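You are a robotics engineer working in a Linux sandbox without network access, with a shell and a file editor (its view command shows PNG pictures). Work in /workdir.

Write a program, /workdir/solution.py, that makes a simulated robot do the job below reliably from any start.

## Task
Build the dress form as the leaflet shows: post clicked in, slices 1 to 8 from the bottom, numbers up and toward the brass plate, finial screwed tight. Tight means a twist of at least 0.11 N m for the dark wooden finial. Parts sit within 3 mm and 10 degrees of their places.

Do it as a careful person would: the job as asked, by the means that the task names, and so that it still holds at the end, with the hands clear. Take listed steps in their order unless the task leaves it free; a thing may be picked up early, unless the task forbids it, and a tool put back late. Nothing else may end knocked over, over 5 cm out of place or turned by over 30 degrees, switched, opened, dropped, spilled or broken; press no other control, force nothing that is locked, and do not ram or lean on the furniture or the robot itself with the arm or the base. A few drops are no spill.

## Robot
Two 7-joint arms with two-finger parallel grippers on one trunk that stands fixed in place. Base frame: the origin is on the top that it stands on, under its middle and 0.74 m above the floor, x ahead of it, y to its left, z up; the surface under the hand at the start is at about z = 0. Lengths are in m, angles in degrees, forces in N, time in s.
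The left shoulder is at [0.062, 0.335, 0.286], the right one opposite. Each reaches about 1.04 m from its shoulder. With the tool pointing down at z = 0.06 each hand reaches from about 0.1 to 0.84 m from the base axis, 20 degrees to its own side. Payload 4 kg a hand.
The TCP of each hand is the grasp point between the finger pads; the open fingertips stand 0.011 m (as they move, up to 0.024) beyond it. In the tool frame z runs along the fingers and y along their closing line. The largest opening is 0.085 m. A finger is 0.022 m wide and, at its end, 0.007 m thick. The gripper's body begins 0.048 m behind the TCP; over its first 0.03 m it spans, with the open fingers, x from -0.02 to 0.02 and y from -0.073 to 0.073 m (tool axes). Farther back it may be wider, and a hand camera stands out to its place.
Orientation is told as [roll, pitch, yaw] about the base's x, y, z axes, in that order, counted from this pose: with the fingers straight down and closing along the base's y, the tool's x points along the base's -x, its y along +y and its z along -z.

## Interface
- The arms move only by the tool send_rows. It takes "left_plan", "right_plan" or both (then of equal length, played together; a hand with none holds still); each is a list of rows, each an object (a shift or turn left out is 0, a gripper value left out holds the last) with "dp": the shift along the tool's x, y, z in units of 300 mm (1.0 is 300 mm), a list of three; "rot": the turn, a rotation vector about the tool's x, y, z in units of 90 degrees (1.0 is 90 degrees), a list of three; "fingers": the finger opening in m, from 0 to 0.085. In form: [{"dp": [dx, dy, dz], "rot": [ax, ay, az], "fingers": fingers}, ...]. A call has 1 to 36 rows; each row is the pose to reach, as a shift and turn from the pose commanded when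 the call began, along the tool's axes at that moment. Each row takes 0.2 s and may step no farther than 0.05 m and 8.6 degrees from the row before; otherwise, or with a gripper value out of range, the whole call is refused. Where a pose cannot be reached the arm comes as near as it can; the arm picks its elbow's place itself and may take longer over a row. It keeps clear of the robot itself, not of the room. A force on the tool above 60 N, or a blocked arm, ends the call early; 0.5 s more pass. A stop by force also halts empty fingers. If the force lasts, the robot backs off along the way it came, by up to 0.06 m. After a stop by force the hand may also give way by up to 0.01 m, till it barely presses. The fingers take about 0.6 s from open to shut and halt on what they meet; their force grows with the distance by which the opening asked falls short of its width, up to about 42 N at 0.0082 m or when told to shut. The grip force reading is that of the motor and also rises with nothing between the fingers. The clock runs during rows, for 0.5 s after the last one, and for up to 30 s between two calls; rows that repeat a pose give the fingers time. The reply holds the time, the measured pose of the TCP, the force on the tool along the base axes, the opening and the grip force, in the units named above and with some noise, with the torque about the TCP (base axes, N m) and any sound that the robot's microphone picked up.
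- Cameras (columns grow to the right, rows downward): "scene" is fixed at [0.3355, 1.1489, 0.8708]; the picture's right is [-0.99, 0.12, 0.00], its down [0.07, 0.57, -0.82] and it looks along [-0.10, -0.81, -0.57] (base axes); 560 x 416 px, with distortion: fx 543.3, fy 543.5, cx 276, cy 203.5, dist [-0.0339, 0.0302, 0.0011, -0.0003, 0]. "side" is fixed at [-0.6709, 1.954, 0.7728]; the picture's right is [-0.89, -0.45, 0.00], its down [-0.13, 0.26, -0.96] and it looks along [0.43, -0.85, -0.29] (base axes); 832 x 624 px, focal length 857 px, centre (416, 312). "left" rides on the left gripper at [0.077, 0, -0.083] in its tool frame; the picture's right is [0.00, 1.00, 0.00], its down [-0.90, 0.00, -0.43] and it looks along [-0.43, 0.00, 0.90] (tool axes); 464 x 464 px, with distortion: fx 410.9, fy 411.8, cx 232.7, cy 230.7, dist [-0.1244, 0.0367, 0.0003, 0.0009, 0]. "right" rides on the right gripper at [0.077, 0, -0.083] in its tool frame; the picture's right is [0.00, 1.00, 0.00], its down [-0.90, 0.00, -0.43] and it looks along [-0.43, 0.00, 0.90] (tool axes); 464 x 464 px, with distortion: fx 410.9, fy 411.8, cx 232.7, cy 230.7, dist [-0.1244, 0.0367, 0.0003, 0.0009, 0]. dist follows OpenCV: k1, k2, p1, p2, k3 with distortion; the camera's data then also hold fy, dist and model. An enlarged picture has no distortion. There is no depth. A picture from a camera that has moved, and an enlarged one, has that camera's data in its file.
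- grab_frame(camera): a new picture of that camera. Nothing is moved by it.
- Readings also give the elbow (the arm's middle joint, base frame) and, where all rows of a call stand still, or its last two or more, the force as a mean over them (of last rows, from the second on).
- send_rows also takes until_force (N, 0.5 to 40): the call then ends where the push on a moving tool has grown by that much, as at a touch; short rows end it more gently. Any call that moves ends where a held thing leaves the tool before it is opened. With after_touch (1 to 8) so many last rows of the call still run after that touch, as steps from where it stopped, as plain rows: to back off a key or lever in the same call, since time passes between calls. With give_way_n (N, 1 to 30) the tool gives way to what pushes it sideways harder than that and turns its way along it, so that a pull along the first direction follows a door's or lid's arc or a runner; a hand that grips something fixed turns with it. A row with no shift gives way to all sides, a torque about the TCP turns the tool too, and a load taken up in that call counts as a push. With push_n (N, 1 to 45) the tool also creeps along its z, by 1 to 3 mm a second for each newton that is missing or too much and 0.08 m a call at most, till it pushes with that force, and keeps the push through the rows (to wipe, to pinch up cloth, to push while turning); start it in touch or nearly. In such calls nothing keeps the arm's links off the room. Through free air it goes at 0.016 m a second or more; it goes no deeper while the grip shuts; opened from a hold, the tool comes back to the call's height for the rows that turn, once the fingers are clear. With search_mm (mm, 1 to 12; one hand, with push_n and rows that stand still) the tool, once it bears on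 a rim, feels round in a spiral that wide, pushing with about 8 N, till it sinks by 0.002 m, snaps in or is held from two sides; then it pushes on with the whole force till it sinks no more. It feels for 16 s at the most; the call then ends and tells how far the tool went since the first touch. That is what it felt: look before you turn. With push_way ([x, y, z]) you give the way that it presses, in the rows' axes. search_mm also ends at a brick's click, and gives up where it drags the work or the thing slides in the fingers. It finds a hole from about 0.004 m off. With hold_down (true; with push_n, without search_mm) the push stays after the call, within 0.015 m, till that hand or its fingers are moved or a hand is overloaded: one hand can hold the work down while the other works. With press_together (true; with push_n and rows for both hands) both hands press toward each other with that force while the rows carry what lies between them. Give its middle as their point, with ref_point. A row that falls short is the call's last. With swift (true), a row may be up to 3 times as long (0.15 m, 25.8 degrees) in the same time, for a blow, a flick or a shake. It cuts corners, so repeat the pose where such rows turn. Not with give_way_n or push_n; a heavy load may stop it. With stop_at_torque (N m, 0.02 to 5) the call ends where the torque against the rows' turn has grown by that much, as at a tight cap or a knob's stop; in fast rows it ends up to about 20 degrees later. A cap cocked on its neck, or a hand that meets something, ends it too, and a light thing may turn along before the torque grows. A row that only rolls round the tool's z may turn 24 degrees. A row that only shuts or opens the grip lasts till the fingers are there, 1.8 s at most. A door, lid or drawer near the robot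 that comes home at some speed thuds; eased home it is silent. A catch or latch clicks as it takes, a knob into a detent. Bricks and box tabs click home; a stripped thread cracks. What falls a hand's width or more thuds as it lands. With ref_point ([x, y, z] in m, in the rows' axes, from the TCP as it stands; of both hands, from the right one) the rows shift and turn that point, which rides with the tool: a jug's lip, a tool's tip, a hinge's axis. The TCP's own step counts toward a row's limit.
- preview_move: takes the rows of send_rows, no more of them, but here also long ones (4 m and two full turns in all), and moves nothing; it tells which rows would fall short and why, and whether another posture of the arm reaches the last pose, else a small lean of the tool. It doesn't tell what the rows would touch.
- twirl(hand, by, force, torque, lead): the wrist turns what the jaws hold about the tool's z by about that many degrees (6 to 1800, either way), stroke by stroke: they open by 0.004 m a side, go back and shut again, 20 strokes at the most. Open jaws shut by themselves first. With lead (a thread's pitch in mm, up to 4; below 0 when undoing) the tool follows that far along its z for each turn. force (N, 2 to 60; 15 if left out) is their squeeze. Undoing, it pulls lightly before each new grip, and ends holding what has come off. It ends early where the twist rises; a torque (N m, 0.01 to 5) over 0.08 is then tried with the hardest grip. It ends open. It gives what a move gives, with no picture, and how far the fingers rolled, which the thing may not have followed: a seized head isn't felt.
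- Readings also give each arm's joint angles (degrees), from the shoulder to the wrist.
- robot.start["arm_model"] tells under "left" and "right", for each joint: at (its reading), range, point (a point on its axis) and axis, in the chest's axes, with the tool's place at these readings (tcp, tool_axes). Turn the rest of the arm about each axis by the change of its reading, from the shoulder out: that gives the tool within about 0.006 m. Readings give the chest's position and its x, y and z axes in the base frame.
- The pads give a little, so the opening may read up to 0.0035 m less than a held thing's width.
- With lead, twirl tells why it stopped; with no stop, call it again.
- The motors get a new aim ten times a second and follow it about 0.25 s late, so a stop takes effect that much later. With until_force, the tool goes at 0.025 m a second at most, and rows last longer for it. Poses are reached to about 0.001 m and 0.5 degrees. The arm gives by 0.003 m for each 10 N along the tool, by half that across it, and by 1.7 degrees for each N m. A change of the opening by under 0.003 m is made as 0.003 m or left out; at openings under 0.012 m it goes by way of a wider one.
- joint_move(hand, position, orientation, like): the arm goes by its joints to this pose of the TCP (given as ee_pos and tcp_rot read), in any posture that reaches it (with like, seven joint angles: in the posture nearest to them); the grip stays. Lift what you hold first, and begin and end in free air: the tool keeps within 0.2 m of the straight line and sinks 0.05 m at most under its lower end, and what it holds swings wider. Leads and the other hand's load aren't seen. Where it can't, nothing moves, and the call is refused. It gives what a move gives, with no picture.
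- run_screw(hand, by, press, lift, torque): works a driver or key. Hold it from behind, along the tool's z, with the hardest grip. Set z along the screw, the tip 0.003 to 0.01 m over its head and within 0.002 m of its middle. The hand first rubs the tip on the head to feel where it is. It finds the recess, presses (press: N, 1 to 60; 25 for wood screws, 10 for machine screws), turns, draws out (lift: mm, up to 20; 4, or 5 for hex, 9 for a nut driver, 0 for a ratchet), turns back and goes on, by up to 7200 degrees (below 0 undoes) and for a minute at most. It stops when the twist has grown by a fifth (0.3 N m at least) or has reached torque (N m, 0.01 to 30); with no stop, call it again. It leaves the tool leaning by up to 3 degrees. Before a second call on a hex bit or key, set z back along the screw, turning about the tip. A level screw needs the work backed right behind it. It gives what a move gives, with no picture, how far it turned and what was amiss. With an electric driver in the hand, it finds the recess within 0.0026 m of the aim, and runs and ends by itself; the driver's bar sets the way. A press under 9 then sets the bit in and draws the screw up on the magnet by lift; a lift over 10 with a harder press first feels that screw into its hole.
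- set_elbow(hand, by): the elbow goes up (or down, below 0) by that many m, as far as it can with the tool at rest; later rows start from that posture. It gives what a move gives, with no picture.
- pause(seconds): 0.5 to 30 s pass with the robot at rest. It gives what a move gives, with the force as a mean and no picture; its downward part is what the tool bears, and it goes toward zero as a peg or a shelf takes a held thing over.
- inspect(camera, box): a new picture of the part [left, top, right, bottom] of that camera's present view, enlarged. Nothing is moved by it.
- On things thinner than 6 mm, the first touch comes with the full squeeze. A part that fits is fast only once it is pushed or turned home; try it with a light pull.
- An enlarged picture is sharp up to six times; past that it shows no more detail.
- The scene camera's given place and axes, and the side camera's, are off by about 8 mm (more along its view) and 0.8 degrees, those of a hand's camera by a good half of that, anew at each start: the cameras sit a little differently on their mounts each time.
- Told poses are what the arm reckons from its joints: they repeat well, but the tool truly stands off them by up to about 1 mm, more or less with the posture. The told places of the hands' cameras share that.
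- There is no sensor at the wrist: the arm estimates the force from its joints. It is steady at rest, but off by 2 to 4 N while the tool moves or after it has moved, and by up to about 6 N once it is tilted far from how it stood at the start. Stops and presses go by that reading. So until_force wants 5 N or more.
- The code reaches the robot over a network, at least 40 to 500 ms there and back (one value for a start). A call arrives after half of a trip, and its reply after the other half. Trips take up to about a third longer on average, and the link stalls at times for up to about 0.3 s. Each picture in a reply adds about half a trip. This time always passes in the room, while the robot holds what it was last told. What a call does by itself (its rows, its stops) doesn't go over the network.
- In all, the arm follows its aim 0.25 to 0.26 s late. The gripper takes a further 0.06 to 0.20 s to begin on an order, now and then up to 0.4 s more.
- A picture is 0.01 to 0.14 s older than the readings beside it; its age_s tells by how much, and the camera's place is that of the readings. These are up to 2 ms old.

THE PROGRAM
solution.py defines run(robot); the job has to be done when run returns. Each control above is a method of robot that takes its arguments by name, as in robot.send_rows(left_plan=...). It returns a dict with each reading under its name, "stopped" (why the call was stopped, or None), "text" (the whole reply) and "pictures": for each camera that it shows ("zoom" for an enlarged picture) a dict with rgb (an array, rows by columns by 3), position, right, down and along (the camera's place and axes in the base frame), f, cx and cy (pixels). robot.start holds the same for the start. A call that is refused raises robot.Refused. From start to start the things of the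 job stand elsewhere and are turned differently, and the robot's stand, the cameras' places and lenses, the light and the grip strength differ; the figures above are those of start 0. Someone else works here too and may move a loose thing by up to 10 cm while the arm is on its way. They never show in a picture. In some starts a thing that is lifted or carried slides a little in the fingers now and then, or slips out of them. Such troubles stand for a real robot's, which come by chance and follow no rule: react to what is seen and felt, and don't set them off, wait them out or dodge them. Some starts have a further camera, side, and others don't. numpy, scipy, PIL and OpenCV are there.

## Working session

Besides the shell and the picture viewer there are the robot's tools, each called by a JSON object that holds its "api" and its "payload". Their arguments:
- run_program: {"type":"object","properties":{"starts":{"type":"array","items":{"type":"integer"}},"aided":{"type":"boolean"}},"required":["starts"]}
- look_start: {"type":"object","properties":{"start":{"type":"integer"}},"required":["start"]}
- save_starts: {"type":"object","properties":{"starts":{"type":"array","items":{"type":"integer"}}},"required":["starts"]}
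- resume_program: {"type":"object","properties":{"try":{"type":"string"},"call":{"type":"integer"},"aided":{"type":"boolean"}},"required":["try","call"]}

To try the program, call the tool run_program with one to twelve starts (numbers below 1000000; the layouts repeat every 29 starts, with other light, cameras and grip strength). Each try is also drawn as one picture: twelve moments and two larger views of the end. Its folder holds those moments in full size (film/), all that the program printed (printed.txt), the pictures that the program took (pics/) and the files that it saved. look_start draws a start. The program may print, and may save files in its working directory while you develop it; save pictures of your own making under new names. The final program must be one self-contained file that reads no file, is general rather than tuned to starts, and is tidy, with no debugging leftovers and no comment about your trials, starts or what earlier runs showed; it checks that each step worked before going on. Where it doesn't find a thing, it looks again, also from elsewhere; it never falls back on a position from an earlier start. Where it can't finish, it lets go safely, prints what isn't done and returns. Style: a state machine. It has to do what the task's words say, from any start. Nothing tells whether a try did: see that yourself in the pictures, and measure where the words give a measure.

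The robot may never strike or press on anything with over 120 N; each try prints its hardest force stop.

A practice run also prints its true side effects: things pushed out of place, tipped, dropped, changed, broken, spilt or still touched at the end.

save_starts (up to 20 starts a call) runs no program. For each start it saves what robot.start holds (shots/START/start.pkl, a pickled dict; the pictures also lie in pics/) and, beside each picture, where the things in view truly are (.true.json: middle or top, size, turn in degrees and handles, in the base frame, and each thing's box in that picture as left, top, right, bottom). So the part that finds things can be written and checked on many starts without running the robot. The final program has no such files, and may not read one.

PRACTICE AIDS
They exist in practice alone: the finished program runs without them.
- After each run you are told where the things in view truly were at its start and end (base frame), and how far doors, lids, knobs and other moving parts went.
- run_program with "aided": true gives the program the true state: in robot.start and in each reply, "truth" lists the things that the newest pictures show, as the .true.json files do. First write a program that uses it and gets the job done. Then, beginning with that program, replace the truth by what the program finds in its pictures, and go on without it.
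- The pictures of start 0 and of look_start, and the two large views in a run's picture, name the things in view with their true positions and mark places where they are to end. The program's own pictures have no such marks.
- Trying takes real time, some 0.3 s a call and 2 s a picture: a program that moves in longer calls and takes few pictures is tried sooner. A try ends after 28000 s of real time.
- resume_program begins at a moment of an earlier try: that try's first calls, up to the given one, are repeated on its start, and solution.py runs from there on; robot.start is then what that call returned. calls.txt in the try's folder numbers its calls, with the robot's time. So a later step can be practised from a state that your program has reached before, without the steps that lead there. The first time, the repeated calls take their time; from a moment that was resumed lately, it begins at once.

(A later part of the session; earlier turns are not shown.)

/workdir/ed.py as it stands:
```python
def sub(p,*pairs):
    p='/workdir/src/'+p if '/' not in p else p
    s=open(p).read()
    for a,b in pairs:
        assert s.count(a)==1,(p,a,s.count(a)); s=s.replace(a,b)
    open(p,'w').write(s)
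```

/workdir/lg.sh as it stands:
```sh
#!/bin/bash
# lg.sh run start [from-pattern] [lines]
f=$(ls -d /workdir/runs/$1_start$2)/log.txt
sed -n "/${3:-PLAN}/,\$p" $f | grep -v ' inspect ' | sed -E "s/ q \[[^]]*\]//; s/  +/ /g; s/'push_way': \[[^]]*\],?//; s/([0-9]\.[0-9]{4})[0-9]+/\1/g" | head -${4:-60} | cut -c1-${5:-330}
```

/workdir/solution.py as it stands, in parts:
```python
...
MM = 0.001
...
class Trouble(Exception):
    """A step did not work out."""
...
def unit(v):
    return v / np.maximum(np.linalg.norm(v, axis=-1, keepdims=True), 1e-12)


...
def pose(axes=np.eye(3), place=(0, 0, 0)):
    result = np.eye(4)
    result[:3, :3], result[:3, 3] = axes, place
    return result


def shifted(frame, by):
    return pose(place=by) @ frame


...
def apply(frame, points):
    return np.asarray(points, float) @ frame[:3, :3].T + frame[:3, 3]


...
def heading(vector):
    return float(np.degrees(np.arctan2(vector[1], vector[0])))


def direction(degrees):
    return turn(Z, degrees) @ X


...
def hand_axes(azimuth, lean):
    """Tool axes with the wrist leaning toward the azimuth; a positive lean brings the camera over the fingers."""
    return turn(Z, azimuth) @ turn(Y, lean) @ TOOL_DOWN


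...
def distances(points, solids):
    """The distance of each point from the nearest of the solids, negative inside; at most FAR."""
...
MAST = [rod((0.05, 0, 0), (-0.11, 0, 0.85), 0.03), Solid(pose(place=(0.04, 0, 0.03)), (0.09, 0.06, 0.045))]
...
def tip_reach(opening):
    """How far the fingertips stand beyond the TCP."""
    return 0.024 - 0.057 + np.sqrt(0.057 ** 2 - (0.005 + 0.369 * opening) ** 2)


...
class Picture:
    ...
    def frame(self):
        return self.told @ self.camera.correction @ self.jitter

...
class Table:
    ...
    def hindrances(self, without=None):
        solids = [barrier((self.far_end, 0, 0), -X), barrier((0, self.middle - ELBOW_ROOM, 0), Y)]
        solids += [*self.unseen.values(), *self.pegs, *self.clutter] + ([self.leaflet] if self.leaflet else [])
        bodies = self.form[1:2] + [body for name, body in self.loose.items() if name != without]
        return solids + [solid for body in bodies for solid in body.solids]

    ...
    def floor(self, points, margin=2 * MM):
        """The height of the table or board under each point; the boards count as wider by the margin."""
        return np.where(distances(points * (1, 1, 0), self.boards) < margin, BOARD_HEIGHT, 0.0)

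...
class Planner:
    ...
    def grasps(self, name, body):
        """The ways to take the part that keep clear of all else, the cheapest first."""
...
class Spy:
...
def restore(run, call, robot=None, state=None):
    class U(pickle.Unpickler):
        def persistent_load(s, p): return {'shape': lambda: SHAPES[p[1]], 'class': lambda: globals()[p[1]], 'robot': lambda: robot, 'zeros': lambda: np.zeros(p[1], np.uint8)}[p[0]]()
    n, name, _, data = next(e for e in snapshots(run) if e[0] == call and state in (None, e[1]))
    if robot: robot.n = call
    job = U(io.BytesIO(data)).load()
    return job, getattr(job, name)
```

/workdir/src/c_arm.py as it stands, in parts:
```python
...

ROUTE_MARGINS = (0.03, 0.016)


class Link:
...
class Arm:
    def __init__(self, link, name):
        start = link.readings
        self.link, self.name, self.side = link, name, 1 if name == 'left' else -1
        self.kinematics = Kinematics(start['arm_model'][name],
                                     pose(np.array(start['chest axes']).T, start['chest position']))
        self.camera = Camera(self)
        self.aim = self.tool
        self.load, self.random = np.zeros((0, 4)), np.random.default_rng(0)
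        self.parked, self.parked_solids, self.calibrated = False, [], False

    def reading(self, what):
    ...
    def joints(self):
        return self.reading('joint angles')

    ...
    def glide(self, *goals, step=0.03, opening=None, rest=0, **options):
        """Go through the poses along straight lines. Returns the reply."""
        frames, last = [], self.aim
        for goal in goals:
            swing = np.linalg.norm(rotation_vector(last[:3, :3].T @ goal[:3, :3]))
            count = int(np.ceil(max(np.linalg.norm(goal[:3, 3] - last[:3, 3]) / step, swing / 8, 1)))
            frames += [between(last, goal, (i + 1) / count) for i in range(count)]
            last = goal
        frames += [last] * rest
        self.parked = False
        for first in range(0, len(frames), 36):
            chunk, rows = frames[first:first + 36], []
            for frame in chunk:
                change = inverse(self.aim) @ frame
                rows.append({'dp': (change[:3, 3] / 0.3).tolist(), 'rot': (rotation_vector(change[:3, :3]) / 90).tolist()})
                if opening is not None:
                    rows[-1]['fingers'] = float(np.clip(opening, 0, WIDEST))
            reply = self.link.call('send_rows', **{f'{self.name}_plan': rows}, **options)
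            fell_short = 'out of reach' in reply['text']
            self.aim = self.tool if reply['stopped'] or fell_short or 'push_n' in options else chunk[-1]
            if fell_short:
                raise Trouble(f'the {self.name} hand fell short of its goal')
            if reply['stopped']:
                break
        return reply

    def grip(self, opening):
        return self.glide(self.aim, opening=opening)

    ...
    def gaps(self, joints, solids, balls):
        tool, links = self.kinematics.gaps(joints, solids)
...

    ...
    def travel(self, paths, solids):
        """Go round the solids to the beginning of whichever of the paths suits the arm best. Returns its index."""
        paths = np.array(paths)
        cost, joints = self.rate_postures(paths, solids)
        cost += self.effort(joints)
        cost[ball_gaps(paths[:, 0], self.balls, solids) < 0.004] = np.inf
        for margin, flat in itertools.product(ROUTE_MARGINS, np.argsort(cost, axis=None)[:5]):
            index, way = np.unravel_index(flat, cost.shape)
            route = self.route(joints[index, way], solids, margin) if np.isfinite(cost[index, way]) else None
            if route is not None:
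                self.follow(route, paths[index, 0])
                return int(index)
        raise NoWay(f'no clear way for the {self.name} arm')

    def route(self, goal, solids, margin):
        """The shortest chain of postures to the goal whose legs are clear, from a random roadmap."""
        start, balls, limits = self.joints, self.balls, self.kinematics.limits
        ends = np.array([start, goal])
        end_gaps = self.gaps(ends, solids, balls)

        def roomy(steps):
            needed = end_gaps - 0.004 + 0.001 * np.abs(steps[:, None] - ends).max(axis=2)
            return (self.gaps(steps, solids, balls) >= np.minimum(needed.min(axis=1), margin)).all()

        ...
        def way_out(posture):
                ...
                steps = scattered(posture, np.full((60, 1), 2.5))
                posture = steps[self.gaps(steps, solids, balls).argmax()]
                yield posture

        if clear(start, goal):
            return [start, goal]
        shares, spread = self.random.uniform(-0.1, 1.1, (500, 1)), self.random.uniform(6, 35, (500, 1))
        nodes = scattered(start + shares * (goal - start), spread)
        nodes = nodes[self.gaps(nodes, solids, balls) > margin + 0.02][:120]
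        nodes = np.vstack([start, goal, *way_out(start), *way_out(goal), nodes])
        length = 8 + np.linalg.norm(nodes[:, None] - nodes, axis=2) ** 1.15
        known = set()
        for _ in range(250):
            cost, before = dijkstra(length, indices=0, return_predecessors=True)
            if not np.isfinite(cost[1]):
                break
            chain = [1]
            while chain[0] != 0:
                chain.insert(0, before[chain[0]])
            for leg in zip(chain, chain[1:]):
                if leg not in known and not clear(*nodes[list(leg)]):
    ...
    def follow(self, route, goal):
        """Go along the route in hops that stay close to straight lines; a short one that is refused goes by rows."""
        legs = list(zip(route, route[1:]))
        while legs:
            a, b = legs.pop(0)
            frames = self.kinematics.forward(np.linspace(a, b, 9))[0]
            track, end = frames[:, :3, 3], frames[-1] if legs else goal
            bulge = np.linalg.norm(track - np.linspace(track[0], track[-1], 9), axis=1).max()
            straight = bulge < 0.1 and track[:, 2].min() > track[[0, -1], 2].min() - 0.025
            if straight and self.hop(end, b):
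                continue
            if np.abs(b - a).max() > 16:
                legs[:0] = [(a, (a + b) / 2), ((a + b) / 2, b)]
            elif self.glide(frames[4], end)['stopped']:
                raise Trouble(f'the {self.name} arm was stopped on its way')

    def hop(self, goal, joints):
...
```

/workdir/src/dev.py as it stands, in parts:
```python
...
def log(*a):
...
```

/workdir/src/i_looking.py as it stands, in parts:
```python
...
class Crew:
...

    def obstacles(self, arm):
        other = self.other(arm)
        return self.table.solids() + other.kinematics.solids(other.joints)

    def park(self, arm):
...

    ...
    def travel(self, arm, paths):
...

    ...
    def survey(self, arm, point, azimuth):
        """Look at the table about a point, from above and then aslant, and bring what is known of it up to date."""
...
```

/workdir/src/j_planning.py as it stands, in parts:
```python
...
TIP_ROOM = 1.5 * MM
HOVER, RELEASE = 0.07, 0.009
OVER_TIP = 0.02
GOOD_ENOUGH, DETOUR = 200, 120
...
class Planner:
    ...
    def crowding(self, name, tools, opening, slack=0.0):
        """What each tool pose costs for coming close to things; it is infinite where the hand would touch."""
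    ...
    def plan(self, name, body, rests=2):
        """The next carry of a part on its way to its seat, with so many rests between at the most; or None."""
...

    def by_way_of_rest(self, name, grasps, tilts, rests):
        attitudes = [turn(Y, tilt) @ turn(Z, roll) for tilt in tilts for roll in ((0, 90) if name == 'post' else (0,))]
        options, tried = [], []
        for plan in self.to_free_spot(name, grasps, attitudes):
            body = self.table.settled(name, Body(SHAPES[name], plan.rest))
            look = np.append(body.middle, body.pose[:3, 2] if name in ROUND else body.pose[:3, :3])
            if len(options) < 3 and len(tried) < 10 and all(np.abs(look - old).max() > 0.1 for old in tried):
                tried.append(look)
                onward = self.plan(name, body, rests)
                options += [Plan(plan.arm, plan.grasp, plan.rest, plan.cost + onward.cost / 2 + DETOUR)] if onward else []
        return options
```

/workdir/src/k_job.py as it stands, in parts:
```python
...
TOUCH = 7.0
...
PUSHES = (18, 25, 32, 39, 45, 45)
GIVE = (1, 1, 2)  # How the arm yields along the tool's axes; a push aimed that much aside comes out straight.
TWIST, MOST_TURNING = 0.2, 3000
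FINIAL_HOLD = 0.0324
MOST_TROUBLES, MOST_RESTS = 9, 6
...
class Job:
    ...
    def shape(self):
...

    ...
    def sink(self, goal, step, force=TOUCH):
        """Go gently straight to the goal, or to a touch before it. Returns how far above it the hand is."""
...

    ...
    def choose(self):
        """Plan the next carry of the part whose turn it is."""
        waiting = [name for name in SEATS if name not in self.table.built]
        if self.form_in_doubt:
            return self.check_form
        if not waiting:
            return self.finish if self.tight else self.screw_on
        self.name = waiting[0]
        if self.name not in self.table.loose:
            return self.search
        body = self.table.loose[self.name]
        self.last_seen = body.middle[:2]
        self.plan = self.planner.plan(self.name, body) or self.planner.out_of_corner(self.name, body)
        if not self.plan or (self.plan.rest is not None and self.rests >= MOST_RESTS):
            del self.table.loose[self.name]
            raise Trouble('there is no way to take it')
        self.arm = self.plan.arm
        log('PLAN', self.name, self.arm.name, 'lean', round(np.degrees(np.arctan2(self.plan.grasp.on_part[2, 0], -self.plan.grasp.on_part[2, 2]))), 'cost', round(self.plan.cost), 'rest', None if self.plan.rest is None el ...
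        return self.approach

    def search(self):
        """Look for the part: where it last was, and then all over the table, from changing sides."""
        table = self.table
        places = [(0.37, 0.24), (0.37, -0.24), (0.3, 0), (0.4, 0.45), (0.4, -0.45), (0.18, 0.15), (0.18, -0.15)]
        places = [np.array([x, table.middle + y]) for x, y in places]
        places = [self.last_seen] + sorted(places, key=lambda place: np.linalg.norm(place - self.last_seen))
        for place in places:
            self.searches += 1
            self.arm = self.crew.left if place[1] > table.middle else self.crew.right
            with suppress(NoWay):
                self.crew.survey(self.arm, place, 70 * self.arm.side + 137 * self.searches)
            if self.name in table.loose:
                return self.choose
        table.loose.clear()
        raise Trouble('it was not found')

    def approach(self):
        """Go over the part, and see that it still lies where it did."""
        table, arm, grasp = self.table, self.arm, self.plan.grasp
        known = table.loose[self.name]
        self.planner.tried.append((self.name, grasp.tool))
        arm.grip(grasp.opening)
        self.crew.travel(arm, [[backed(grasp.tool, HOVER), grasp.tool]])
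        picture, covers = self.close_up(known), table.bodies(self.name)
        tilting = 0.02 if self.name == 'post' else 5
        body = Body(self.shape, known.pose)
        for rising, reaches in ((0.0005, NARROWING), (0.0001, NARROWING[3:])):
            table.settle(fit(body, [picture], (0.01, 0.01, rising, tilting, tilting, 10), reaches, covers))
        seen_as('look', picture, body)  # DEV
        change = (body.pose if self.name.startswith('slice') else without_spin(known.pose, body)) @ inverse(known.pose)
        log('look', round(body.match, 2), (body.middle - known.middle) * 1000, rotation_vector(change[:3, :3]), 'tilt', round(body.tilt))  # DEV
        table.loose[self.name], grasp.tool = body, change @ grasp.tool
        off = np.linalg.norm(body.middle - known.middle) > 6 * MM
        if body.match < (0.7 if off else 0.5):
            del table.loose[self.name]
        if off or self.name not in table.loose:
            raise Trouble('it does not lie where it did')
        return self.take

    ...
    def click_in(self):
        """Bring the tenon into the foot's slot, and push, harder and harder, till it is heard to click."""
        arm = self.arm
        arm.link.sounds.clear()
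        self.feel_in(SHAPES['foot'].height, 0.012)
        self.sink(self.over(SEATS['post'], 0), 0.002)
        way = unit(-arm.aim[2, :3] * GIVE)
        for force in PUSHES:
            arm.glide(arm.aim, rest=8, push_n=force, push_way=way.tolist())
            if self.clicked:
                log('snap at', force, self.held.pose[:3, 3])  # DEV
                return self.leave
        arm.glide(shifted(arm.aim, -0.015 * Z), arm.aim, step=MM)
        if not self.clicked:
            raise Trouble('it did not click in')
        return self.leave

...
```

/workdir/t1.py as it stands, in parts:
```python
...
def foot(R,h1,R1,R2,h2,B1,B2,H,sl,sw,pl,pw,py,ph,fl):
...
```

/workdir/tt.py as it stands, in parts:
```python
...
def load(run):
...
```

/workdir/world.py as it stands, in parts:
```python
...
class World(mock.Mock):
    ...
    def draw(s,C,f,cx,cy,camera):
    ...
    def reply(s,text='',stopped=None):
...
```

```bash
cd /workdir && for s in 160 159 154 163; do echo == $s; grep -E "twirl|SEATED finial" runs/019_start$s/log.txt | sed -E "s/ q \[[^]]*\]//; s/  +/ /g" | cut -c1-420; done; grep -E "^top|SEATED post" runs/019_start160/log.txt; python3 - <<'E'
import pickle
f=open('/workdir/runs/019_start160/log.pkl','rb')
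while True:
    try: n,k,r=pickle.load(f)
    except EOFError: break
    if n=='twirl': print(k, r['left_torque'], r['right_torque'], r['stopped'])
E
```

```text
== 160
SEATED finial 0.78 [ 0.4167 -0.0789 -0.0802] [ 0.2848 -1.0257 -6.3336]
SEATED finial 0.78 [-1.346 0.4386 0.1646] [-1.6394 0.7857 -0.4391]
 440 twirl r 871.8 [0.3397, -0.1259, 0.2737] [-0.1, -0.3, 134.0] F [-0.3, 0.2, 0.0] w 0.0392 0.1 {'by': 720, 'force': 20, 'torque': 0.2, 'lead': 1.0} ['fingers rolled: 720.0', 'strokes: 5']
 441 twirl r 931.5 [0.3395, -0.1265, 0.2718] [-0.1, -0.2, 133.5] F [0.9, 0.8, -1.5] w 0.0392 0.1 {'by': 720, 'force': 20, 'torque': 0.2, 'lead': 1.0} ['fingers rolled: 720.0', 'strokes: 5']
 442 twirl r 991.1 [0.3391, -0.1268, 0.2698] [0.0, -0.3, 133.1] F [-0.4, -0.3, -1.2] w 0.0392 0.1 {'by': 720, 'force': 20, 'torque': 0.2, 'lead': 1.0} ['fingers rolled: 720.0', 'strokes: 5']
 443 twirl r 1002.5 [0.3388, -0.1268, 0.2698] [0.0, -0.3, 125.6] F [0.4, 0.7, -1.0] w 0.0396 0.1 {'by': 720, 'force': 20, 'torque': 0.2, 'lead': 1.0} ['fingers rolled: 2.0', 'strokes: 2', 'stopped: the twist at the wrist rose to the torque asked for']
 444 twirl r 1014.4 [0.3383, -0.1268, 0.2698] [0.0, -0.2, 115.2] F [0.4, -0.6, -1.3] w 0.0408 0.0 {'by': 90, 'force': 20, 'torque': 0.22000000000000003, 'lead': 1.0} ['fingers rolled: 2.0', 'strokes: 2', 'stopped: the twist at the wrist rose to the torque asked for']
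SEATED finial 0.75 [-0.9488 -0.9912 -2.1112] [ 0.4873 0.6831 -1.2331]
== 159
SEATED finial 0.76 [ 0.5636 -0.1259 -0.0452] [ 0.7034 0.1962 -2.3859]
SEATED finial 0.75 [ 1.3657 -0.0411 1.0104] [-1.5546 -1.1239 -0.7844]
 455 twirl r 1158.4 [0.2404, -0.0405, 0.2754] [0.6, 0.0, -152.8] F [-0.3, 0.2, 0.3] w 0.0408 0.1 {'by': 720, 'force': 20, 'torque': 0.2, 'lead': 1.0} ['fingers rolled: 720.0', 'strokes: 6']
 456 twirl r 1219.6 [0.2406, -0.0407, 0.2723] [0.7, -0.2, -153.2] F [-1.8, -1.2, 1.0] w 0.0405 0.0 {'by': 720, 'force': 20, 'torque': 0.2, 'lead': 1.0} ['fingers rolled: 720.0', 'strokes: 6']
 457 twirl r 1263.0 [0.2404, -0.0405, 0.2711] [1.0, 0.8, 166.3] F [-1.1, -0.3, -0.5] w 0.0394 0.1 {'by': 720, 'force': 20, 'torque': 0.2, 'lead': 1.0} ['fingers rolled: 441.0', 'strokes: 5', 'stopped: the twist at the wrist rose to the torque asked for']
 458 twirl r 1274.8 [0.24, -0.0405, 0.2713] [0.9, 0.7, 165.0] F [-0.7, 0.1, -0.9] w 0.0394 0.1 {'by': 90, 'force': 20, 'torque': 0.22000000000000003, 'lead': 1.0} ['fingers rolled: 1.0', 'strokes: 2', 'stopped: the twist at the wrist rose to the torque asked for']
SEATED finial 0.77 [-0.2671 -0.8062 1.9146] [-0.6395 1.2429 -1.1165]
== 154
SEATED finial 0.78 [-0.2022 -0.2519 0.0779] [0.1157 0.1442 2.9032]
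SEATED finial 0.76 [ 0.1254 0.6433 -1.096 ] [-0.2263 0.1238 -0.7688]
 424 twirl l 896.8 [0.2907, -0.2127, 0.2725] [0.4, -0.4, 1.7] F [-0.9, 0.7, -1.2] w 0.0392 0.0 {'by': 720, 'force': 20, 'torque': 0.2, 'lead': 1.0} ['fingers rolled: 720.0', 'strokes: 5']
 425 twirl l 956.5 [0.2911, -0.2122, 0.27] [0.1, -0.5, 2.0] F [-0.2, 0.9, -0.9] w 0.0392 0.0 {'by': 720, 'force': 20, 'torque': 0.2, 'lead': 1.0} ['fingers rolled: 720.0', 'strokes: 5']
 426 twirl l 1016.2 [0.2896, -0.2127, 0.2693] [0.2, -0.3, 2.1] F [0.4, -0.2, -0.9] w 0.04 0.1 {'by': 720, 'force': 20, 'torque': 0.2, 'lead': 1.0} ['fingers rolled: 720.0', 'strokes: 5']
 427 twirl l 1043.0 [0.2901, -0.2131, 0.2692] [-0.9, -0.2, 93.2] F [-0.6, 0.3, -0.6] w 0.0392 0.0 {'by': 720, 'force': 20, 'torque': 0.2, 'lead': 1.0} ['fingers rolled: 71.0', 'strokes: 3', 'stopped: the twist at the wrist rose to the torque asked for']
 428 twirl l 1054.4 [0.2901, -0.2131, 0.2693] [-1.0, -0.1, 89.9] F [-0.7, -0.1, 0.3] w 0.0392 0.1 {'by': 90, 'force': 20, 'torque': 0.22000000000000003, 'lead': 1.0} ['fingers rolled: 2.0', 'strokes: 2', 'stopped: the twist at the wrist rose to the torque asked for']
SEATED finial 0.77 [ 0.5073 -0.3619 -1.9715] [-0.3839 -0.6535 -0.9886]
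== 163
SEATED finial 0.79 [ 0.1496 -0.794 0.3406] [ 0.0677 -0.667 0.1768]
SEATED finial 0.76 [-0.1169 -0.4815 -1.2262] [-0.17 0.1473 2.1364]
 455 twirl r 968.7 [0.2901, -0.2292, 0.2728] [0.1, -0.4, 165.1] F [-1.0, -0.3, -0.3] w 0.0396 0.0 {'by': 720, 'force': 20, 'torque': 0.2, 'lead': 1.0} ['fingers rolled: 720.0', 'strokes: 6']
 456 twirl r 1029.5 [0.2903, -0.2292, 0.2708] [-0.1, -0.1, 164.9] F [-1.5, 1.1, -0.4] w 0.0404 0.0 {'by': 720, 'force': 20, 'torque': 0.2, 'lead': 1.0} ['fingers rolled: 720.0', 'strokes: 6']
 457 twirl r 1089.8 [0.2901, -0.229, 0.2683] [0.0, -0.2, 164.9] F [-1.3, -0.1, -0.7] w 0.0404 0.1 {'by': 720, 'force': 20, 'torque': 0.2, 'lead': 1.0} ['fingers rolled: 720.0', 'strokes: 6']
 458 twirl r 1109.2 [0.2882, -0.2289, 0.2679] [-0.3, -0.4, 124.3] F [0.3, 0.3, -1.4] w 0.0396 0.2 {'by': 720, 'force': 20, 'torque': 0.2, 'lead': 1.0} ['fingers rolled: 96.0', 'strokes: 3', 'stopped: the twist at the wrist rose to the torque asked for']
 459 twirl r 1120.9 [0.2882, -0.229, 0.268] [-0.4, -0.4, 121.9] F [-0.4, -0.1, -1.4] w 0.0408 0.0 {'by': 90, 'force': 20, 'torque': 0.22000000000000003, 'lead': 1.0} ['fingers rolled: 1.0', 'strokes: 2', 'stopped: the twist at the wrist rose to the torque asked for']
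SEATED finial 0.75 [-1.1749 -1.2567 -1.6384] [-0.7193 -0.5245 -0.9313]
top 0.63 [-1.3479 -0.252   0.    ] 0.2
SEATED post 0.73 [-1.0339 -3.0519 -0.8569] [ 0.0676 -0.3107 -0.4864]
top 0.66 [ 0.7664 -0.6428  0.    ] 0.6
top 0.71 [-1.5986 -0.0377  0.    ] -0.0
top 0.72 [-0.2553  2.0942  0.    ] 1.2
top 0.71 [0.6351 0.8851 0.    ] -0.9
top 0.71 [0.2269 0.0832 0.    ] -0.3
top 0.74 [-1.3108 -1.5348  0.    ] 0.4
top 0.7 [ 0.7553 -1.4605  0.    ] -0.7
top 0.75 [0.9009 0.1681 0.    ] -1.4
top 0.75 [1.0489 0.3582 0.    ] 0.7
top 0.75 [0.64   0.8445 0.    ] 1.2
top 0.67 [-0.6236 -0.405   0.    ] 0.5
top 0.7 [-0.2097 -0.0501  0.    ] 0.1
{'hand': 'right', 'by': 720, 'force': 20, 'torque': 0.2, 'lead': 1.0} [0.3, -0.04, 0.56] [0.04, -0.18, 0.02] None
{'hand': 'right', 'by': 720, 'force': 20, 'torque': 0.2, 'lead': 1.0} [0.29, -0.04, 0.55] [-0.08, 0.01, -0.1] None
{'hand': 'right', 'by': 720, 'force': 20, 'torque': 0.2, 'lead': 1.0} [0.28, -0.03, 0.53] [0.03, -0.27, -0.12] None
{'hand': 'right', 'by': 720, 'force': 20, 'torque': 0.2, 'lead': 1.0} [0.28, -0.01, 0.55] [0.08, -0.06, -0.06] the twist at the wrist rose to the torque asked for
{'hand': 'right', 'by': 90, 'force': 20, 'torque': 0.22000000000000003, 'lead': 1.0} [0.27, -0.02, 0.54] [0.19, -0.13, -0.11] the twist at the wrist rose to the torque asked for
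```

```bash
cd /workdir && cat mk.sh; ls; cat res*.py 2>/dev/null | head -30; ls my | head -60
```

```text
#!/bin/bash
cd /workdir; cat src/[a-z]_*.py src/dev.py $1 > solution.py; python3 -m py_compile solution.py && date
__pycache__
base0.py
bl.py
ed.py
exp1.py
exp2.py
lab.py
lg.sh
mk.sh
mock.py
my
pics
replay.py
runs
sheet.py
shots
sm.py
solution.py
src
start0
t1.py
t10.py
t11.py
t12.py
t13.py
t14.py
t15.py
t16.py
t17.py
t18.py
t19.py
t2.py
t20.py
t21.py
t22.py
t23.py
t24.py
t25.py
t26.py
t27.py
t28.py
t3.py
t30.py
t4.py
t5.py
t6.py
t7.py
t8.py
t9.py
t_kin.py
tt.py
v1.py
vf.py
vg.py
world.py
x_twirl.py
cal.pkl
leaf.png
parts0.png
parts1.png
s1.png
s17.png
s2.png
s26.png
s28.png
scenes0.png
sheet.png
solution_018.py
```

```bash
cd /workdir && export OMP_NUM_THREADS=1 OPENBLAS_NUM_THREADS=1 && cat x_twirl.py; ./lg.sh 019 154 'PLAN slice 8' 40 220; cat > t31.py <<'E'
import sys; sys.path.insert(0,'/workdir')
import os; os.chdir('/tmp')
from solution import *
job,st=restore('019_start160',331,state='choose')
t=job.table
b=t.loose['slice 8']; print(b.middle,b.tilt,b.match,heading(b.pose[:3,0]))
print('clutter',[(s.frame[:3,3],s.half) for s in t.clutter])
print('pegs',[(s.frame[:3,3]) for s in t.pegs])
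print({n:b.middle for n,b in t.loose.items()})
print(len(job.planner.grasps('slice 8',b)))
E
python3 t31.py
```

```text
class Bare(Arm):
    def __init__(s, link, name):
        s.link, s.name = link, name; s.aim = s.tool
def run(robot):
    link = Link(Spy(robot)); arm = Bare(link, 'left')
    def truth(): link.call('inspect', camera='left', box=[0,0,464,464])
    for torque in (0.08, 0.12, 0.16, 0.2, 0.25, 0.3, 0.4):
        r = link.call('twirl', hand='left', by=120, force=20, torque=torque, lead=1.0); arm.aim = arm.tool
        truth(); link.call('send_rows', left_plan=[{}])
    arm.glide(shifted(arm.aim, 0.06 * Z)); truth()
PLAN slice 8 right lean -50 cost 95 rest None [ 9.6687 0. 22.8794] 0.06
STATE approach slice 8 283
 284 send_ r 599.0 [0.2988, -0.1612, 0.2549] [-10.5, -40.3, -82.7] F [0.3, 0.4, -0.2] w 0.062 0.1 
 285 joint r 600.6 [0.284, -0.1377, 0.278] [-9.0, -33.0, -82.1] F [1.0, 0.1, -1.2] w 0.062 0.0 dq 1 
 286 joint r 604.3 [0.5275, -0.3768, 0.2164] [-6.2, -3.0, -166.4] F [-1.1, 1.5, -0.6] w 0.062 0.2 dq 0 
 287 joint r 607.0 [0.2295, -0.445, 0.0923] [-14.2, -44.2, 128.7] F [0.0, 0.1, 0.5] w 0.062 0.0 dq 1 
look 0.86 [ 0.8965 -0.1751 0.032 ] [ 0.2388 -0.2721 -0.0979] tilt 11
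STATE take slice 8 288
 289 send_ r 608.6 [0.2295, -0.4334, 0.0653] [-14.2, -44.3, 128.7] F [-0.5, 2.0, 0.1] w 0.062 0.0 
 290 send_ r 611.0 [0.2279, -0.4164, 0.0285] [-14.2, -44.2, 128.7] F [-1.5, 0.3, 0.1] w 0.062 0.0 {'until_force': 7.0} 
 291 send_ r 612.4 [0.2275, -0.4169, 0.0305] [-14.2, -44.2, 128.7] F [-1.4, -0.4, 4.9] w 0.042 47.5 
 292 send_ r 613.7 [0.228, -0.416, 0.0657] [-14.1, -44.0, 128.6] F [0.1, 0.2, -1.0] w 0.03 0.0 ['stopped in row 4 (right hand): the held thing left the tool; the commanded pose is now the measured one']
TROUBLE slice 8 it slipped out of the fingers
STATE recover slice 8 292
 293 send_ r 614.9 [0.2279, -0.4159, 0.0657] [-14.1, -44.1, 128.7] F [-0.1, 0.2, -1.4] w 0.052 0.1 
STATE choose slice 8 293
STATE search slice 8 293
 294 joint r 619.6 [0.2011, -0.3971, 0.441] [-0.1, 25.6, 150.0] F [0.1, 0.4, -0.9] w 0.052 0.0 dq 1 
 298 joint r 624.0 [0.3533, -0.3144, 0.358] [14.5, 1.5, -176.6] F [-0.9, 1.3, -1.3] w 0.052 0.2 dq 2 
STATE choose slice 8 301
PLAN slice 8 left lean 60 cost 184 rest None [-14.2552 0. 21.3586] 0.06
STATE approach slice 8 301
 302 send_ l 628.9 [0.3402, 0.4, 0.6598] [-0.1, 54.8, 180.0] F [-2.1, 0.8, 0.2] w 0.06 0.1 
 303 joint r 633.8 [0.3401, -0.5927, 0.66] [0.0, 54.9, 179.9] F [-0.4, -0.7, -1.8] w 0.052 0.1 dq 1 
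TROUBLE slice 8 no clear way for the left arm
STATE recover slice 8 303
STATE choose slice 8 303
PLAN slice 8 right lean 70 cost 204 rest None [11.7602 -0. 19.0885] 0.06
STATE approach slice 8 303
 304 send_ r 643.5 [0.3402, -0.5925, 0.6598] [-0.1, 54.9, 179.9] F [-0.4, -0.8, -2.2] w 0.06 0.1 
 305 joint l 644.5 [0.3402, 0.4001, 0.6598] [-0.1, 54.8, 180.0] F [-2.0, 0.8, 0.1] w 0.06 0.0 dq 2 
 306 joint r 647.9 [0.3549, -0.5742, 0.232] [-23.8, 17.5, -135.5] F [-1.2, -0.2, 0.4] w 0.06 0.0 dq 1 
 307 joint r 651.1 [0.2386, -0.4503, 0.0843] [22.6, 62.8, -41.0] F [-1.7, 0.0, -0.1] w 0.06 0.0 dq 0 
look 0.77 [ 0.2823 -0.8189 0.3975] [1.7554 0.8248 0.2768] tilt 11
STATE take slice 8 308
 309 send_ r 652.7 [0.2359, -0.435, 0.0584] [24.8, 64.7, -39.0] F [-1.7, 0.4, 0.1] w 0.06 0.0 
 310 send_ r 655.1 [0.2305, -0.4133, 0.0256] [24.5, 64.3, -39.2] F [-0.2, 0.8, 2.3] w 0.06 0.0 {'until_force': 7.0} 
 311 send_ r 656.5 [0.2298, -0.413, 0.0273] [24.6, 64.5, -38.9] F [-1.9, 1.2, 3.9] w 0.0412 44.7 
 312 send_ r 658.5 [0.2302, -0.4136, 0.0961] [24.4, 64.3, -39.1] F [-0.8, 0.5, -1.9] w 0.04 40.5 
in hand 0.81 [-3.0425 -0.5534 0.2563] [ 2.0078 -0.0485 0.1683]
[ 0.2673 -0.2701  0.0026] 180.0 0.7208249463108323 -75.7845168605304
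clutter []
pegs [array([ 0.4498, -0.2725,  0.0085])]
{'disc': array([ 0.3835, -0.4944,  0.0087]), 'neck': array([ 0.4956, -0.2392,  0.0152]), 'finial': array([ 0.4258, -0.2439,  0.0224]), 'holder': array([0.4443, 0.1641, 0.0195]), 'slice 8': array([ 0.2673, -0.2701,  0.0026])}
0
```

```bash
cd /workdir && export OMP_NUM_THREADS=1 OPENBLAS_NUM_THREADS=1 && python3 - <<'E'
from ed import sub
sub('c_arm.py',
("        self.parked, self.parked_solids, self.calibrated = False, [], False\n",
 "        self.parked, self.parked_solids, self.calibrated, self.trail = False, [], False, []\n"),
("""                self.follow(route, paths[index, 0])
""","""                self.trail = self.trail[-12:] + route
                self.follow(route, paths[index, 0])
"""),
('''"""The shortest chain of postures to the goal whose legs are clear, from a random roadmap."""''',
 '''"""The shortest chain of postures to the goal whose legs are clear, from the arm's trail and random ones."""'''),
("*way_out(goal), nodes])","*way_out(goal), *self.trail, nodes])"),
("""            elif self.glide(frames[4], end)['stopped']:
                raise Trouble(f'the {self.name} arm was stopped on its way')
""","""            else:
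                self.check_stop(self.glide(frames[4], end))

    def check_stop(self, reply):
        if reply['stopped']:
            raise Trouble(f'the {self.name} arm was stopped on its way: {reply["stopped"]}')
"""),
("""        if reply['stopped']:
            raise Trouble(f'the {self.name} arm was stopped on its way')
        return True
""","""        self.check_stop(reply)
        return True
"""),
("""    def grip(self, opening):
""","""    def press(self, goal, force, **options):
        \"\"\"Go to the goal, or stay there, while pushing straight down with that force.\"\"\"
        return self.glide(goal, push_n=force, push_way=unit(-self.aim[2, :3] * GIVE).tolist(), **options)

    def grip(self, opening):
"""),
("ROUTE_MARGINS = (0.03, 0.016)\n","ROUTE_MARGINS = (0.03, 0.016)\nGIVE = (1, 1, 2)  # How the arm yields along the tool's axes; a push aimed that much aside comes out straight.\n"),
)
sub('j_planning.py',
("""    def by_way_of_rest(self""","""    def slides(self, name, body):
        \"\"\"The paths (above, on, moved) on which the shut fingertips can drag a hemmed-in part to more room.\"\"\"
        table, points = self.table, apply(body.pose, body.shape.points[::5])
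        solids = table.hindrances(name) + table.foot.solids + MAST + [arm.kinematics.column for arm in self.crew.arms]
        ways = direction(np.arange(0, 360, 15))[:, None] * np.linspace(0, SLIDE, 9)[:, None]
        moved = points + ways[:, :, None]
        room, sunk = distances(moved, solids).min(axis=2), (table.floor(moved, 0) - moved[..., 2]).max(axis=2)
        free = (room > np.minimum(room[:, :1], 4 * MM) - MM) & (sunk < np.maximum(sunk[:, :1], 0) + 2 * MM)
        gain = np.cumprod(free, axis=1) * (room - room[:, :1])
        if gain.max() < 5 * MM:
            return []
        way, top = ways.reshape(-1, 3)[gain.argmax()], points[points[:, 2] > points[:, 2].max() - 3 * MM].mean(axis=0)
        axes = hand_axes(np.arange(0, 360, 30)[:, None], np.array([0, -20, 20])[None]).reshape(-1, 3, 3)
        tools = np.array([pose(tool_axes, top - tip_reach(0) * tool_axes[:, 2]) for tool_axes in axes])
        clear = self.crowding(name, tools, 0) + self.crowding(name, shifted(tools, way), 0)
        return [[shifted(tool, HOVER * Z), tool, shifted(tool, way)] for tool in tools[clear < clear.min() + 20]]

    def by_way_of_rest(self"""),
("HOVER, RELEASE = 0.07, 0.009\n","HOVER, RELEASE, SLIDE = 0.07, 0.009, 0.05\n"),
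)
sub('k_job.py',
("GIVE = (1, 1, 2)  # How the arm yields along the tool's axes; a push aimed that much aside comes out straight.\n",""),
("""        way = unit(-arm.aim[2, :3] * GIVE)
""",""),
("arm.glide(arm.aim, rest=8, push_n=force, push_way=way.tolist())","arm.press(arm.aim, force, rest=8)"),
("""        if not self.plan or (self.plan.rest""","""        if not self.plan and self.troubles > 1 and self.rests < MOST_RESTS:
            return self.slide
        if not self.plan or (self.plan.rest"""),
("""    def approach(self):
""","""    def slide(self):
        \"\"\"Drag a part that the fingers cannot get round to where it has more room.\"\"\"
        paths = self.planner.slides(self.name, self.table.loose[self.name])
        self.rests += 1
        if not paths:
            del self.table.loose[self.name]
            raise Trouble('it is hemmed in')
        arm = self.arm = self.crew.nearest(self.last_seen)
        arm.grip(0)
        _, start, end = paths[self.crew.travel(arm, paths)]
        del self.table.loose[self.name]
        arm.glide(shifted(start, 0.025 * Z))
        if self.sink(shifted(start, -5 * MM * Z), 0.003) < 9 * MM:
            arm.press(shifted(arm.aim, (end - start)[:3, 3]), TOUCH, step=0.004)
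        arm.glide(shifted(arm.aim, HOVER * Z), opening=0.06)
        self.last_seen = end[:2, 3]
        return self.search

    def approach(self):
"""),
("""            self.arm = self.crew.left if place[1] > table.middle else self.crew.right
            with suppress(NoWay):
                self.crew.survey(self.arm, place, 70 * self.arm.side + 137 * self.searches)
""","""            self.arm = self.crew.nearest(place)
            with suppress(NoWay):
                self.crew.survey(self.arm, place, self.arm.side * (70, 0, -60, 110)[self.searches % 4])
"""),
)
sub('i_looking.py',
("""    def obstacles(self, arm):
""","""    def nearest(self, place):
        return self.left if place[1] > self.table.middle else self.right

    def obstacles(self, arm):
"""))
E
cat > x_res.py <<'E'

def run(robot):
    t = robot.start['t']; robot = Spy(robot)
    for r, call, state, t0 in RES:
        if abs(t - t0) < 40: break
    job, st = restore(r, call, robot, state)
    job.crew.left.link.readings = robot.start
    for a in job.crew.arms: a.trail = getattr(a, 'trail', [])
    job.run(st)
E
cat > x_drag.py <<'E'

def run(robot):
    robot = Spy(robot)
    job, st = restore('019_start156', 193, robot, 'choose')
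    job.crew.left.link.readings = robot.start
    for a in job.crew.arms: a.trail = []
    job.tick_off = lambda: None
    job.run(st)
E
./mk.sh && cat > t30.py <<'E'
import sys; sys.path.insert(0,'/workdir')
import os; os.chdir('/tmp')
from solution import *
import time
job,st=restore('019_start156',193,state='choose')
t=job.table
b=t.loose['slice 1']; print(job.troubles)
t0=time.time(); p=job.planner.slides('slice 1',b); print(time.time()-t0,len(p), p[0][1][:3,3],p[0][2][:3,3])
job,st=restore('019_start157',207,state='choose')
a=job.crew.left
import pickle
f=open('/workdir/runs/019_start157/log.pkl','rb'); n=-1; tr=[]
while n<206:
    nm,k,r=pickle.load(f)
    if nm not in('refused','note'): n+=1
    if n>=189 and nm=='joint_move' and k['hand']=='left': tr.append(np.array(k['like']))
a.trail=tr; job.crew.right.trail=[]
print(np.round(tr)); print(a.gaps(np.array(tr),job.crew.obstacles(a),a.balls))
a.follow=lambda route,goal: print('route',np.round(route))
t0=time.time(); job.crew.park(a); print(time.time()-t0)
E
python3 t30.py
```

```text
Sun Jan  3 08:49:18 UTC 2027
2
0.018213987350463867 18 [0.5393 0.2156 0.0415] [0.5643 0.2589 0.0415]
[[ 65.  35.   0. 101.   0.  45. -32.]
 [ 69.  -4.   0.  89.   4.  69. -10.]
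 [ 71.  -5.  -4.  88.   7.  76. -10.]
 [ 37. -43. -52.  80.  -8.  98. -30.]
 [-22. -63. -84.  67. -23.  82. -33.]
 [-31. -61. -84.  72. -21.  85. -33.]]
[0.0553 0.09   0.09   0.0614 0.09   0.0655]Traceback (most recent call last):
  File "/workdir/t30.py", line 20, in <module>
    t0=time.time(); job.crew.park(a); print(time.time()-t0)
                    ~~~~~~~~~~~~~^^^
  File "/workdir/solution.py", line 1315, in park
    arm.travel([[pose(hand_axes(180, 55) @ turn(Z, roll), place)] for roll in (0, 180)], self.obstacles(arm))
    ~~~~~~~~~~^^^^^^^^^^^^^^^^^^^^^^^^^^^^^^^^^^^^^^^^^^^^^^^^^^^^^^^^^^^^^^^^^^^^^^^^^^^^^^^^^^^^^^^^^^^^^^^
  File "/workdir/solution.py", line 418, in travel
    raise NoWay(f'no clear way for the {self.name} arm')
solution.NoWay: no clear way for the left arm
```

```bash
cd /workdir && export OMP_NUM_THREADS=1 OPENBLAS_NUM_THREADS=1 && cat >> t30.py <<'E'
E
python3 - <<'E'
s=open('/workdir/t30.py').read()
s=s.replace("t0=time.time(); job.crew.park(a); print(time.time()-t0)","""
r0=a.route
def route(goal,solids,margin):
    t0=time.time(); r=r0(goal,solids,margin); print(np.round(goal),margin,None if r is None else len(r),round(time.time()-t0,1)); return r
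a.route=route
print(a.joints)
sol=job.crew.obstacles(a)
for p,q in zip(tr,tr[1:]+[a.joints]): print(a.gaps(np.linspace(p,q,40),sol,a.balls).min())
try: job.crew.park(a)
except NoWay: pass
""")
open('/workdir/t30.py','w').write(s)
E
python3 t30.py
```

```text
2
0.01838088035583496 18 [0.5393 0.2156 0.0415] [0.5643 0.2589 0.0415]
[[ 65.  35.   0. 101.   0.  45. -32.]
 [ 69.  -4.   0.  89.   4.  69. -10.]
 [ 71.  -5.  -4.  88.   7.  76. -10.]
 [ 37. -43. -52.  80.  -8.  98. -30.]
 [-22. -63. -84.  67. -23.  82. -33.]
 [-31. -61. -84.  72. -21.  85. -33.]]
[0.0553 0.09   0.09   0.0614 0.09   0.0655]
[-30.7 -61.7 -83.   72.  -21.3  85.5 -32.6]
0.05532433080877801
0.09
0.016479666020752726
0.021532632380560506
0.06403176218856062
0.06548121570802844
[-70. -26.  -0.  83. -51.  95.  52.] 0.03 None 0.9
[ -70.  -26.   -0.   83.  -51.   95. -128.] 0.03 None 0.9
[-50. -27.   5.  83. -40.  86.  43.] 0.03 None 0.9
[ -50.  -27.    5.   83.  -40.   86. -137.] 0.03 None 1.0
[-31. -28.   9.  83. -29.  80.  34.] 0.03 None 0.9
[-70. -26.  -0.  83. -51.  95.  52.] 0.016 None 1.0
[ -70.  -26.   -0.   83.  -51.   95. -128.] 0.016 None 1.0
[-50. -27.   5.  83. -40.  86.  43.] 0.016 None 0.9
[ -50.  -27.    5.   83.  -40.   86. -137.] 0.016 None 0.9
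[-31. -28.   9.  83. -29.  80.  34.] 0.016 None 0.9
```

```bash
cd /workdir && export OMP_NUM_THREADS=1 OPENBLAS_NUM_THREADS=1 && python3 - <<'E'
from ed import sub
sub('c_arm.py',
("ROUTE_MARGINS = (0.03, 0.016)\n","ROADMAPS = ((0.03, 120), (0.016, 120), (0.014, 10))  # The room to keep, and how many random postures to draw.\n"),
("for margin, flat in itertools.product(ROUTE_MARGINS, np.argsort(cost, axis=None)[:5]):","for roadmap, flat in itertools.product(ROADMAPS, np.argsort(cost, axis=None)[:5]):"),
("self.route(joints[index, way], solids, margin) if","self.route(joints[index, way], solids, *roadmap) if"),
("def route(self, goal, solids, margin):","def route(self, goal, solids, margin, count):"),
("> margin + 0.02][:120]","> margin + 0.02][:count]"),
("for _ in range(250):","for _ in range(400):"),
("self.trail = self.trail[-12:] + route","self.trail = (self.trail + route[:-1])[-10:]"),
)
E
./mk.sh; sed -i 's/def route(goal,solids,margin)/def route(goal,solids,*margin)/; s/r0(goal,solids,margin)/r0(goal,solids,*margin)/; s/^a.trail=tr;/a.trail=tr[:-1];/' t30.py; python3 t30.py | tail -22; ./mk.sh x_drag.py
```

```text
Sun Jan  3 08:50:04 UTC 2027
0.05532433080877801
0.09
0.016479666020752726
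0.021532632380560506
0.06403176218856062
0.06548121570802844
[-70. -26.  -0.  83. -51.  95.  52.] (0.03, 120) None 1.4
[ -70.  -26.   -0.   83.  -51.   95. -128.] (0.03, 120) None 1.5
[-50. -27.   5.  83. -40.  86.  43.] (0.03, 120) None 1.6
[ -50.  -27.    5.   83.  -40.   86. -137.] (0.03, 120) None 1.5
[-31. -28.   9.  83. -29.  80.  34.] (0.03, 120) None 1.5
[-70. -26.  -0.  83. -51.  95.  52.] (0.016, 120) None 1.4
[ -70.  -26.   -0.   83.  -51.   95. -128.] (0.016, 120) None 1.6
[-50. -27.   5.  83. -40.  86.  43.] (0.016, 120) None 1.6
[ -50.  -27.    5.   83.  -40.   86. -137.] (0.016, 120) None 1.6
[-31. -28.   9.  83. -29.  80.  34.] (0.016, 120) None 1.5
[-70. -26.  -0.  83. -51.  95.  52.] (0.014, 10) 5 0.8
route [[-31. -62. -83.  72. -21.  86. -33.]
 [-22. -63. -84.  67. -23.  82. -33.]
 [ 37. -43. -52.  80.  -8.  98. -30.]
 [ 71.  -5.  -4.  88.   7.  76. -10.]
 [-70. -26.  -0.  83. -51.  95.  52.]]
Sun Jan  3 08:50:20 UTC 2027
```

{"api": "resume_program", "payload": {"try": "019_start156", "call": 193}}

```text
start 156: the program crashed; ended at 431 s after 0 calls; force stops 0; side effects: none; picture: runs/020_start156/film.png
truly, at the start (base frame, m): dress form foot middle [0.308, -0.034, 0.014], turned -180.0 degrees; long dark sleeve middle [0.435, 0.048, 0.022], turned -95.0 degrees; dress form slice middle [0.256, -0.37, 0.017], turned -1.0 degrees; dress form slice middle [0.357, 0.246, 0.017], turned 20.0 degrees; dress form slice middle [0.242, 0.126, 0.017], turned 180.0 degrees; dress form slice middle [0.362, -0.217, 0.017], turned -98.0 degrees; dress form slice middle [0.238, 0.248, 0.017], turned -151.0 degrees; dress form slice middle [0.372, -0.342, 0.017], turned 84.0 degrees; dress form slice middle [0.359, 0.132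, 0.017], turned -86.0 degrees; dress form slice middle [0.275, -0.194, 0.017], turned 79.0 degrees; short pale neck middle [0.482, -0.254, 0.017], turned 91.0 degrees; brass neck disc middle [0.5, -0.387, 0.01], turned -120.0 degrees; flat metal post middle [0.466, 0.18, 0.015], turned -144.0 degrees; dark wooden finial middle [0.503, -0.212, 0.014], turned -5.0 degrees; dress form leaflet middle [0.623, -0.03, 0.133], turned -90.0 degrees; post board middle [0.358, 0.195, 0.016], turned -90.0 degrees
truly, at the end (base frame, m): dress form foot middle [0.308, -0.034, 0.014], turned -180.0 degrees; long dark sleeve middle [0.308, -0.034, 0.05], turned -115.0 degrees; dress form slice middle [0.538, 0.216, 0.009], turned -145.0 degrees; dress form slice middle [0.357, 0.246, 0.017], turned 20.0 degrees; dress form slice middle [0.242, 0.126, 0.017], turned 180.0 degrees; dress form slice middle [0.362, -0.217, 0.017], turned -98.0 degrees; dress form slice middle [0.238, 0.248, 0.017], turned -151.0 degrees; dress form slice middle [0.372, -0.342, 0.017], turned 84.0 degrees; dress form slice middle [0.359, 0.132, 0.017], turned -86.0 degrees; dress form slice middle [0.275, -0.194, 0.017], turned 79.0 degrees; short pale neck middle [0.482, -0.254, 0.017], turned 91.0 degrees; brass neck disc middle [0.5, -0.387, 0.01], turned -120.0 degrees; flat metal post middle [0.308, -0.034, 0.128], turned -2.0 degrees; dark wooden finial middle [0.503, -0.212, 0.014], turned -5.0 degrees; post board middle [0.358, 0.195, 0.016], turned -90.0 degrees
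Traceback (most recent call last):
  File "solution.py", line 2208, in run
    job.run(st)
    ~~~~~~~^^^^
  File "solution.py", line 1754, in run
    snapshot(self, state)  # DEV
    ~~~~~~~~^^^^^^^^^^^^^
  File "solution.py", line 2186, in snapshot
    b = io.BytesIO(); _Pickler(b).dump(job); spy = job.crew.left.link.robot
                      ~~~~~~~~~~~~~~~~^^^^^
AttributeError: Can't get local object 'run.<locals>.<lambda>'
```

```bash
cd /workdir && sed -i 's/    job.tick_off = lambda: None/    Job.tick_off = lambda s: None/' x_drag.py && ./mk.sh x_drag.py
```

```text
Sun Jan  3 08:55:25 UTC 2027
```

{"api": "resume_program", "payload": {"try": "019_start156", "call": 193}}

```text
start 156: the program ran to its end; ended at 573 s after 74 calls; force stops 0; side effects: none; picture: runs/021_start156/film.png
truly, at the start (base frame, m): dress form foot middle [0.308, -0.034, 0.014], turned -180.0 degrees; long dark sleeve middle [0.435, 0.048, 0.022], turned -95.0 degrees; dress form slice middle [0.256, -0.37, 0.017], turned -1.0 degrees; dress form slice middle [0.357, 0.246, 0.017], turned 20.0 degrees; dress form slice middle [0.242, 0.126, 0.017], turned 180.0 degrees; dress form slice middle [0.362, -0.217, 0.017], turned -98.0 degrees; dress form slice middle [0.238, 0.248, 0.017], turned -151.0 degrees; dress form slice middle [0.372, -0.342, 0.017], turned 84.0 degrees; dress form slice middle [0.359, 0.132, 0.017], turned -86.0 degrees; dress form slice middle [0.275, -0.194, 0.017], turned 79.0 degrees; short pale neck middle [0.482, -0.254, 0.017], turned 91.0 degrees; brass neck disc middle [0.5, -0.387, 0.01], turned -120.0 degrees; flat metal post middle [0.466, 0.18, 0.015], turned -144.0 degrees; dark wooden finial middle [0.503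, -0.212, 0.014], turned -5.0 degrees; dress form leaflet middle [0.623, -0.03, 0.133], turned -90.0 degrees; post board middle [0.358, 0.195, 0.016], turned -90.0 degrees
truly, at the end (base frame, m): dress form foot middle [0.308, -0.034, 0.014], turned -180.0 degrees; long dark sleeve middle [0.307, -0.034, 0.05], turned -115.0 degrees; dress form slice middle [0.308, -0.035, 0.077], turned 178.0 degrees; dress form slice middle [0.357, 0.246, 0.017], turned 20.0 degrees; dress form slice middle [0.242, 0.126, 0.017], turned 180.0 degrees; dress form slice middle [0.362, -0.217, 0.017], turned -98.0 degrees; dress form slice middle [0.238, 0.248, 0.017], turned -151.0 degrees; dress form slice middle [0.372, -0.342, 0.017], turned 84.0 degrees; dress form slice middle [0.359, 0.132, 0.017], turned -86.0 degrees; dress form slice middle [0.275, -0.194, 0.017], turned 79.0 degrees; short pale neck middle [0.482, -0.254, 0.017], turned 91.0 degrees; brass neck disc middle [0.5, -0.387, 0.01], turned -120.0 degrees; flat metal post middle [0.308, -0.034, 0.128], turned -2.0 degrees; dark wooden finial middle [0.503, -0.212, 0.014], turned -5.0 degrees; dress form leaflet middle [0.623, -0.03, 0.133], turned -90.0 degrees; post board middle [0.358, 0.195, 0.016], turned -90.0 degrees
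```

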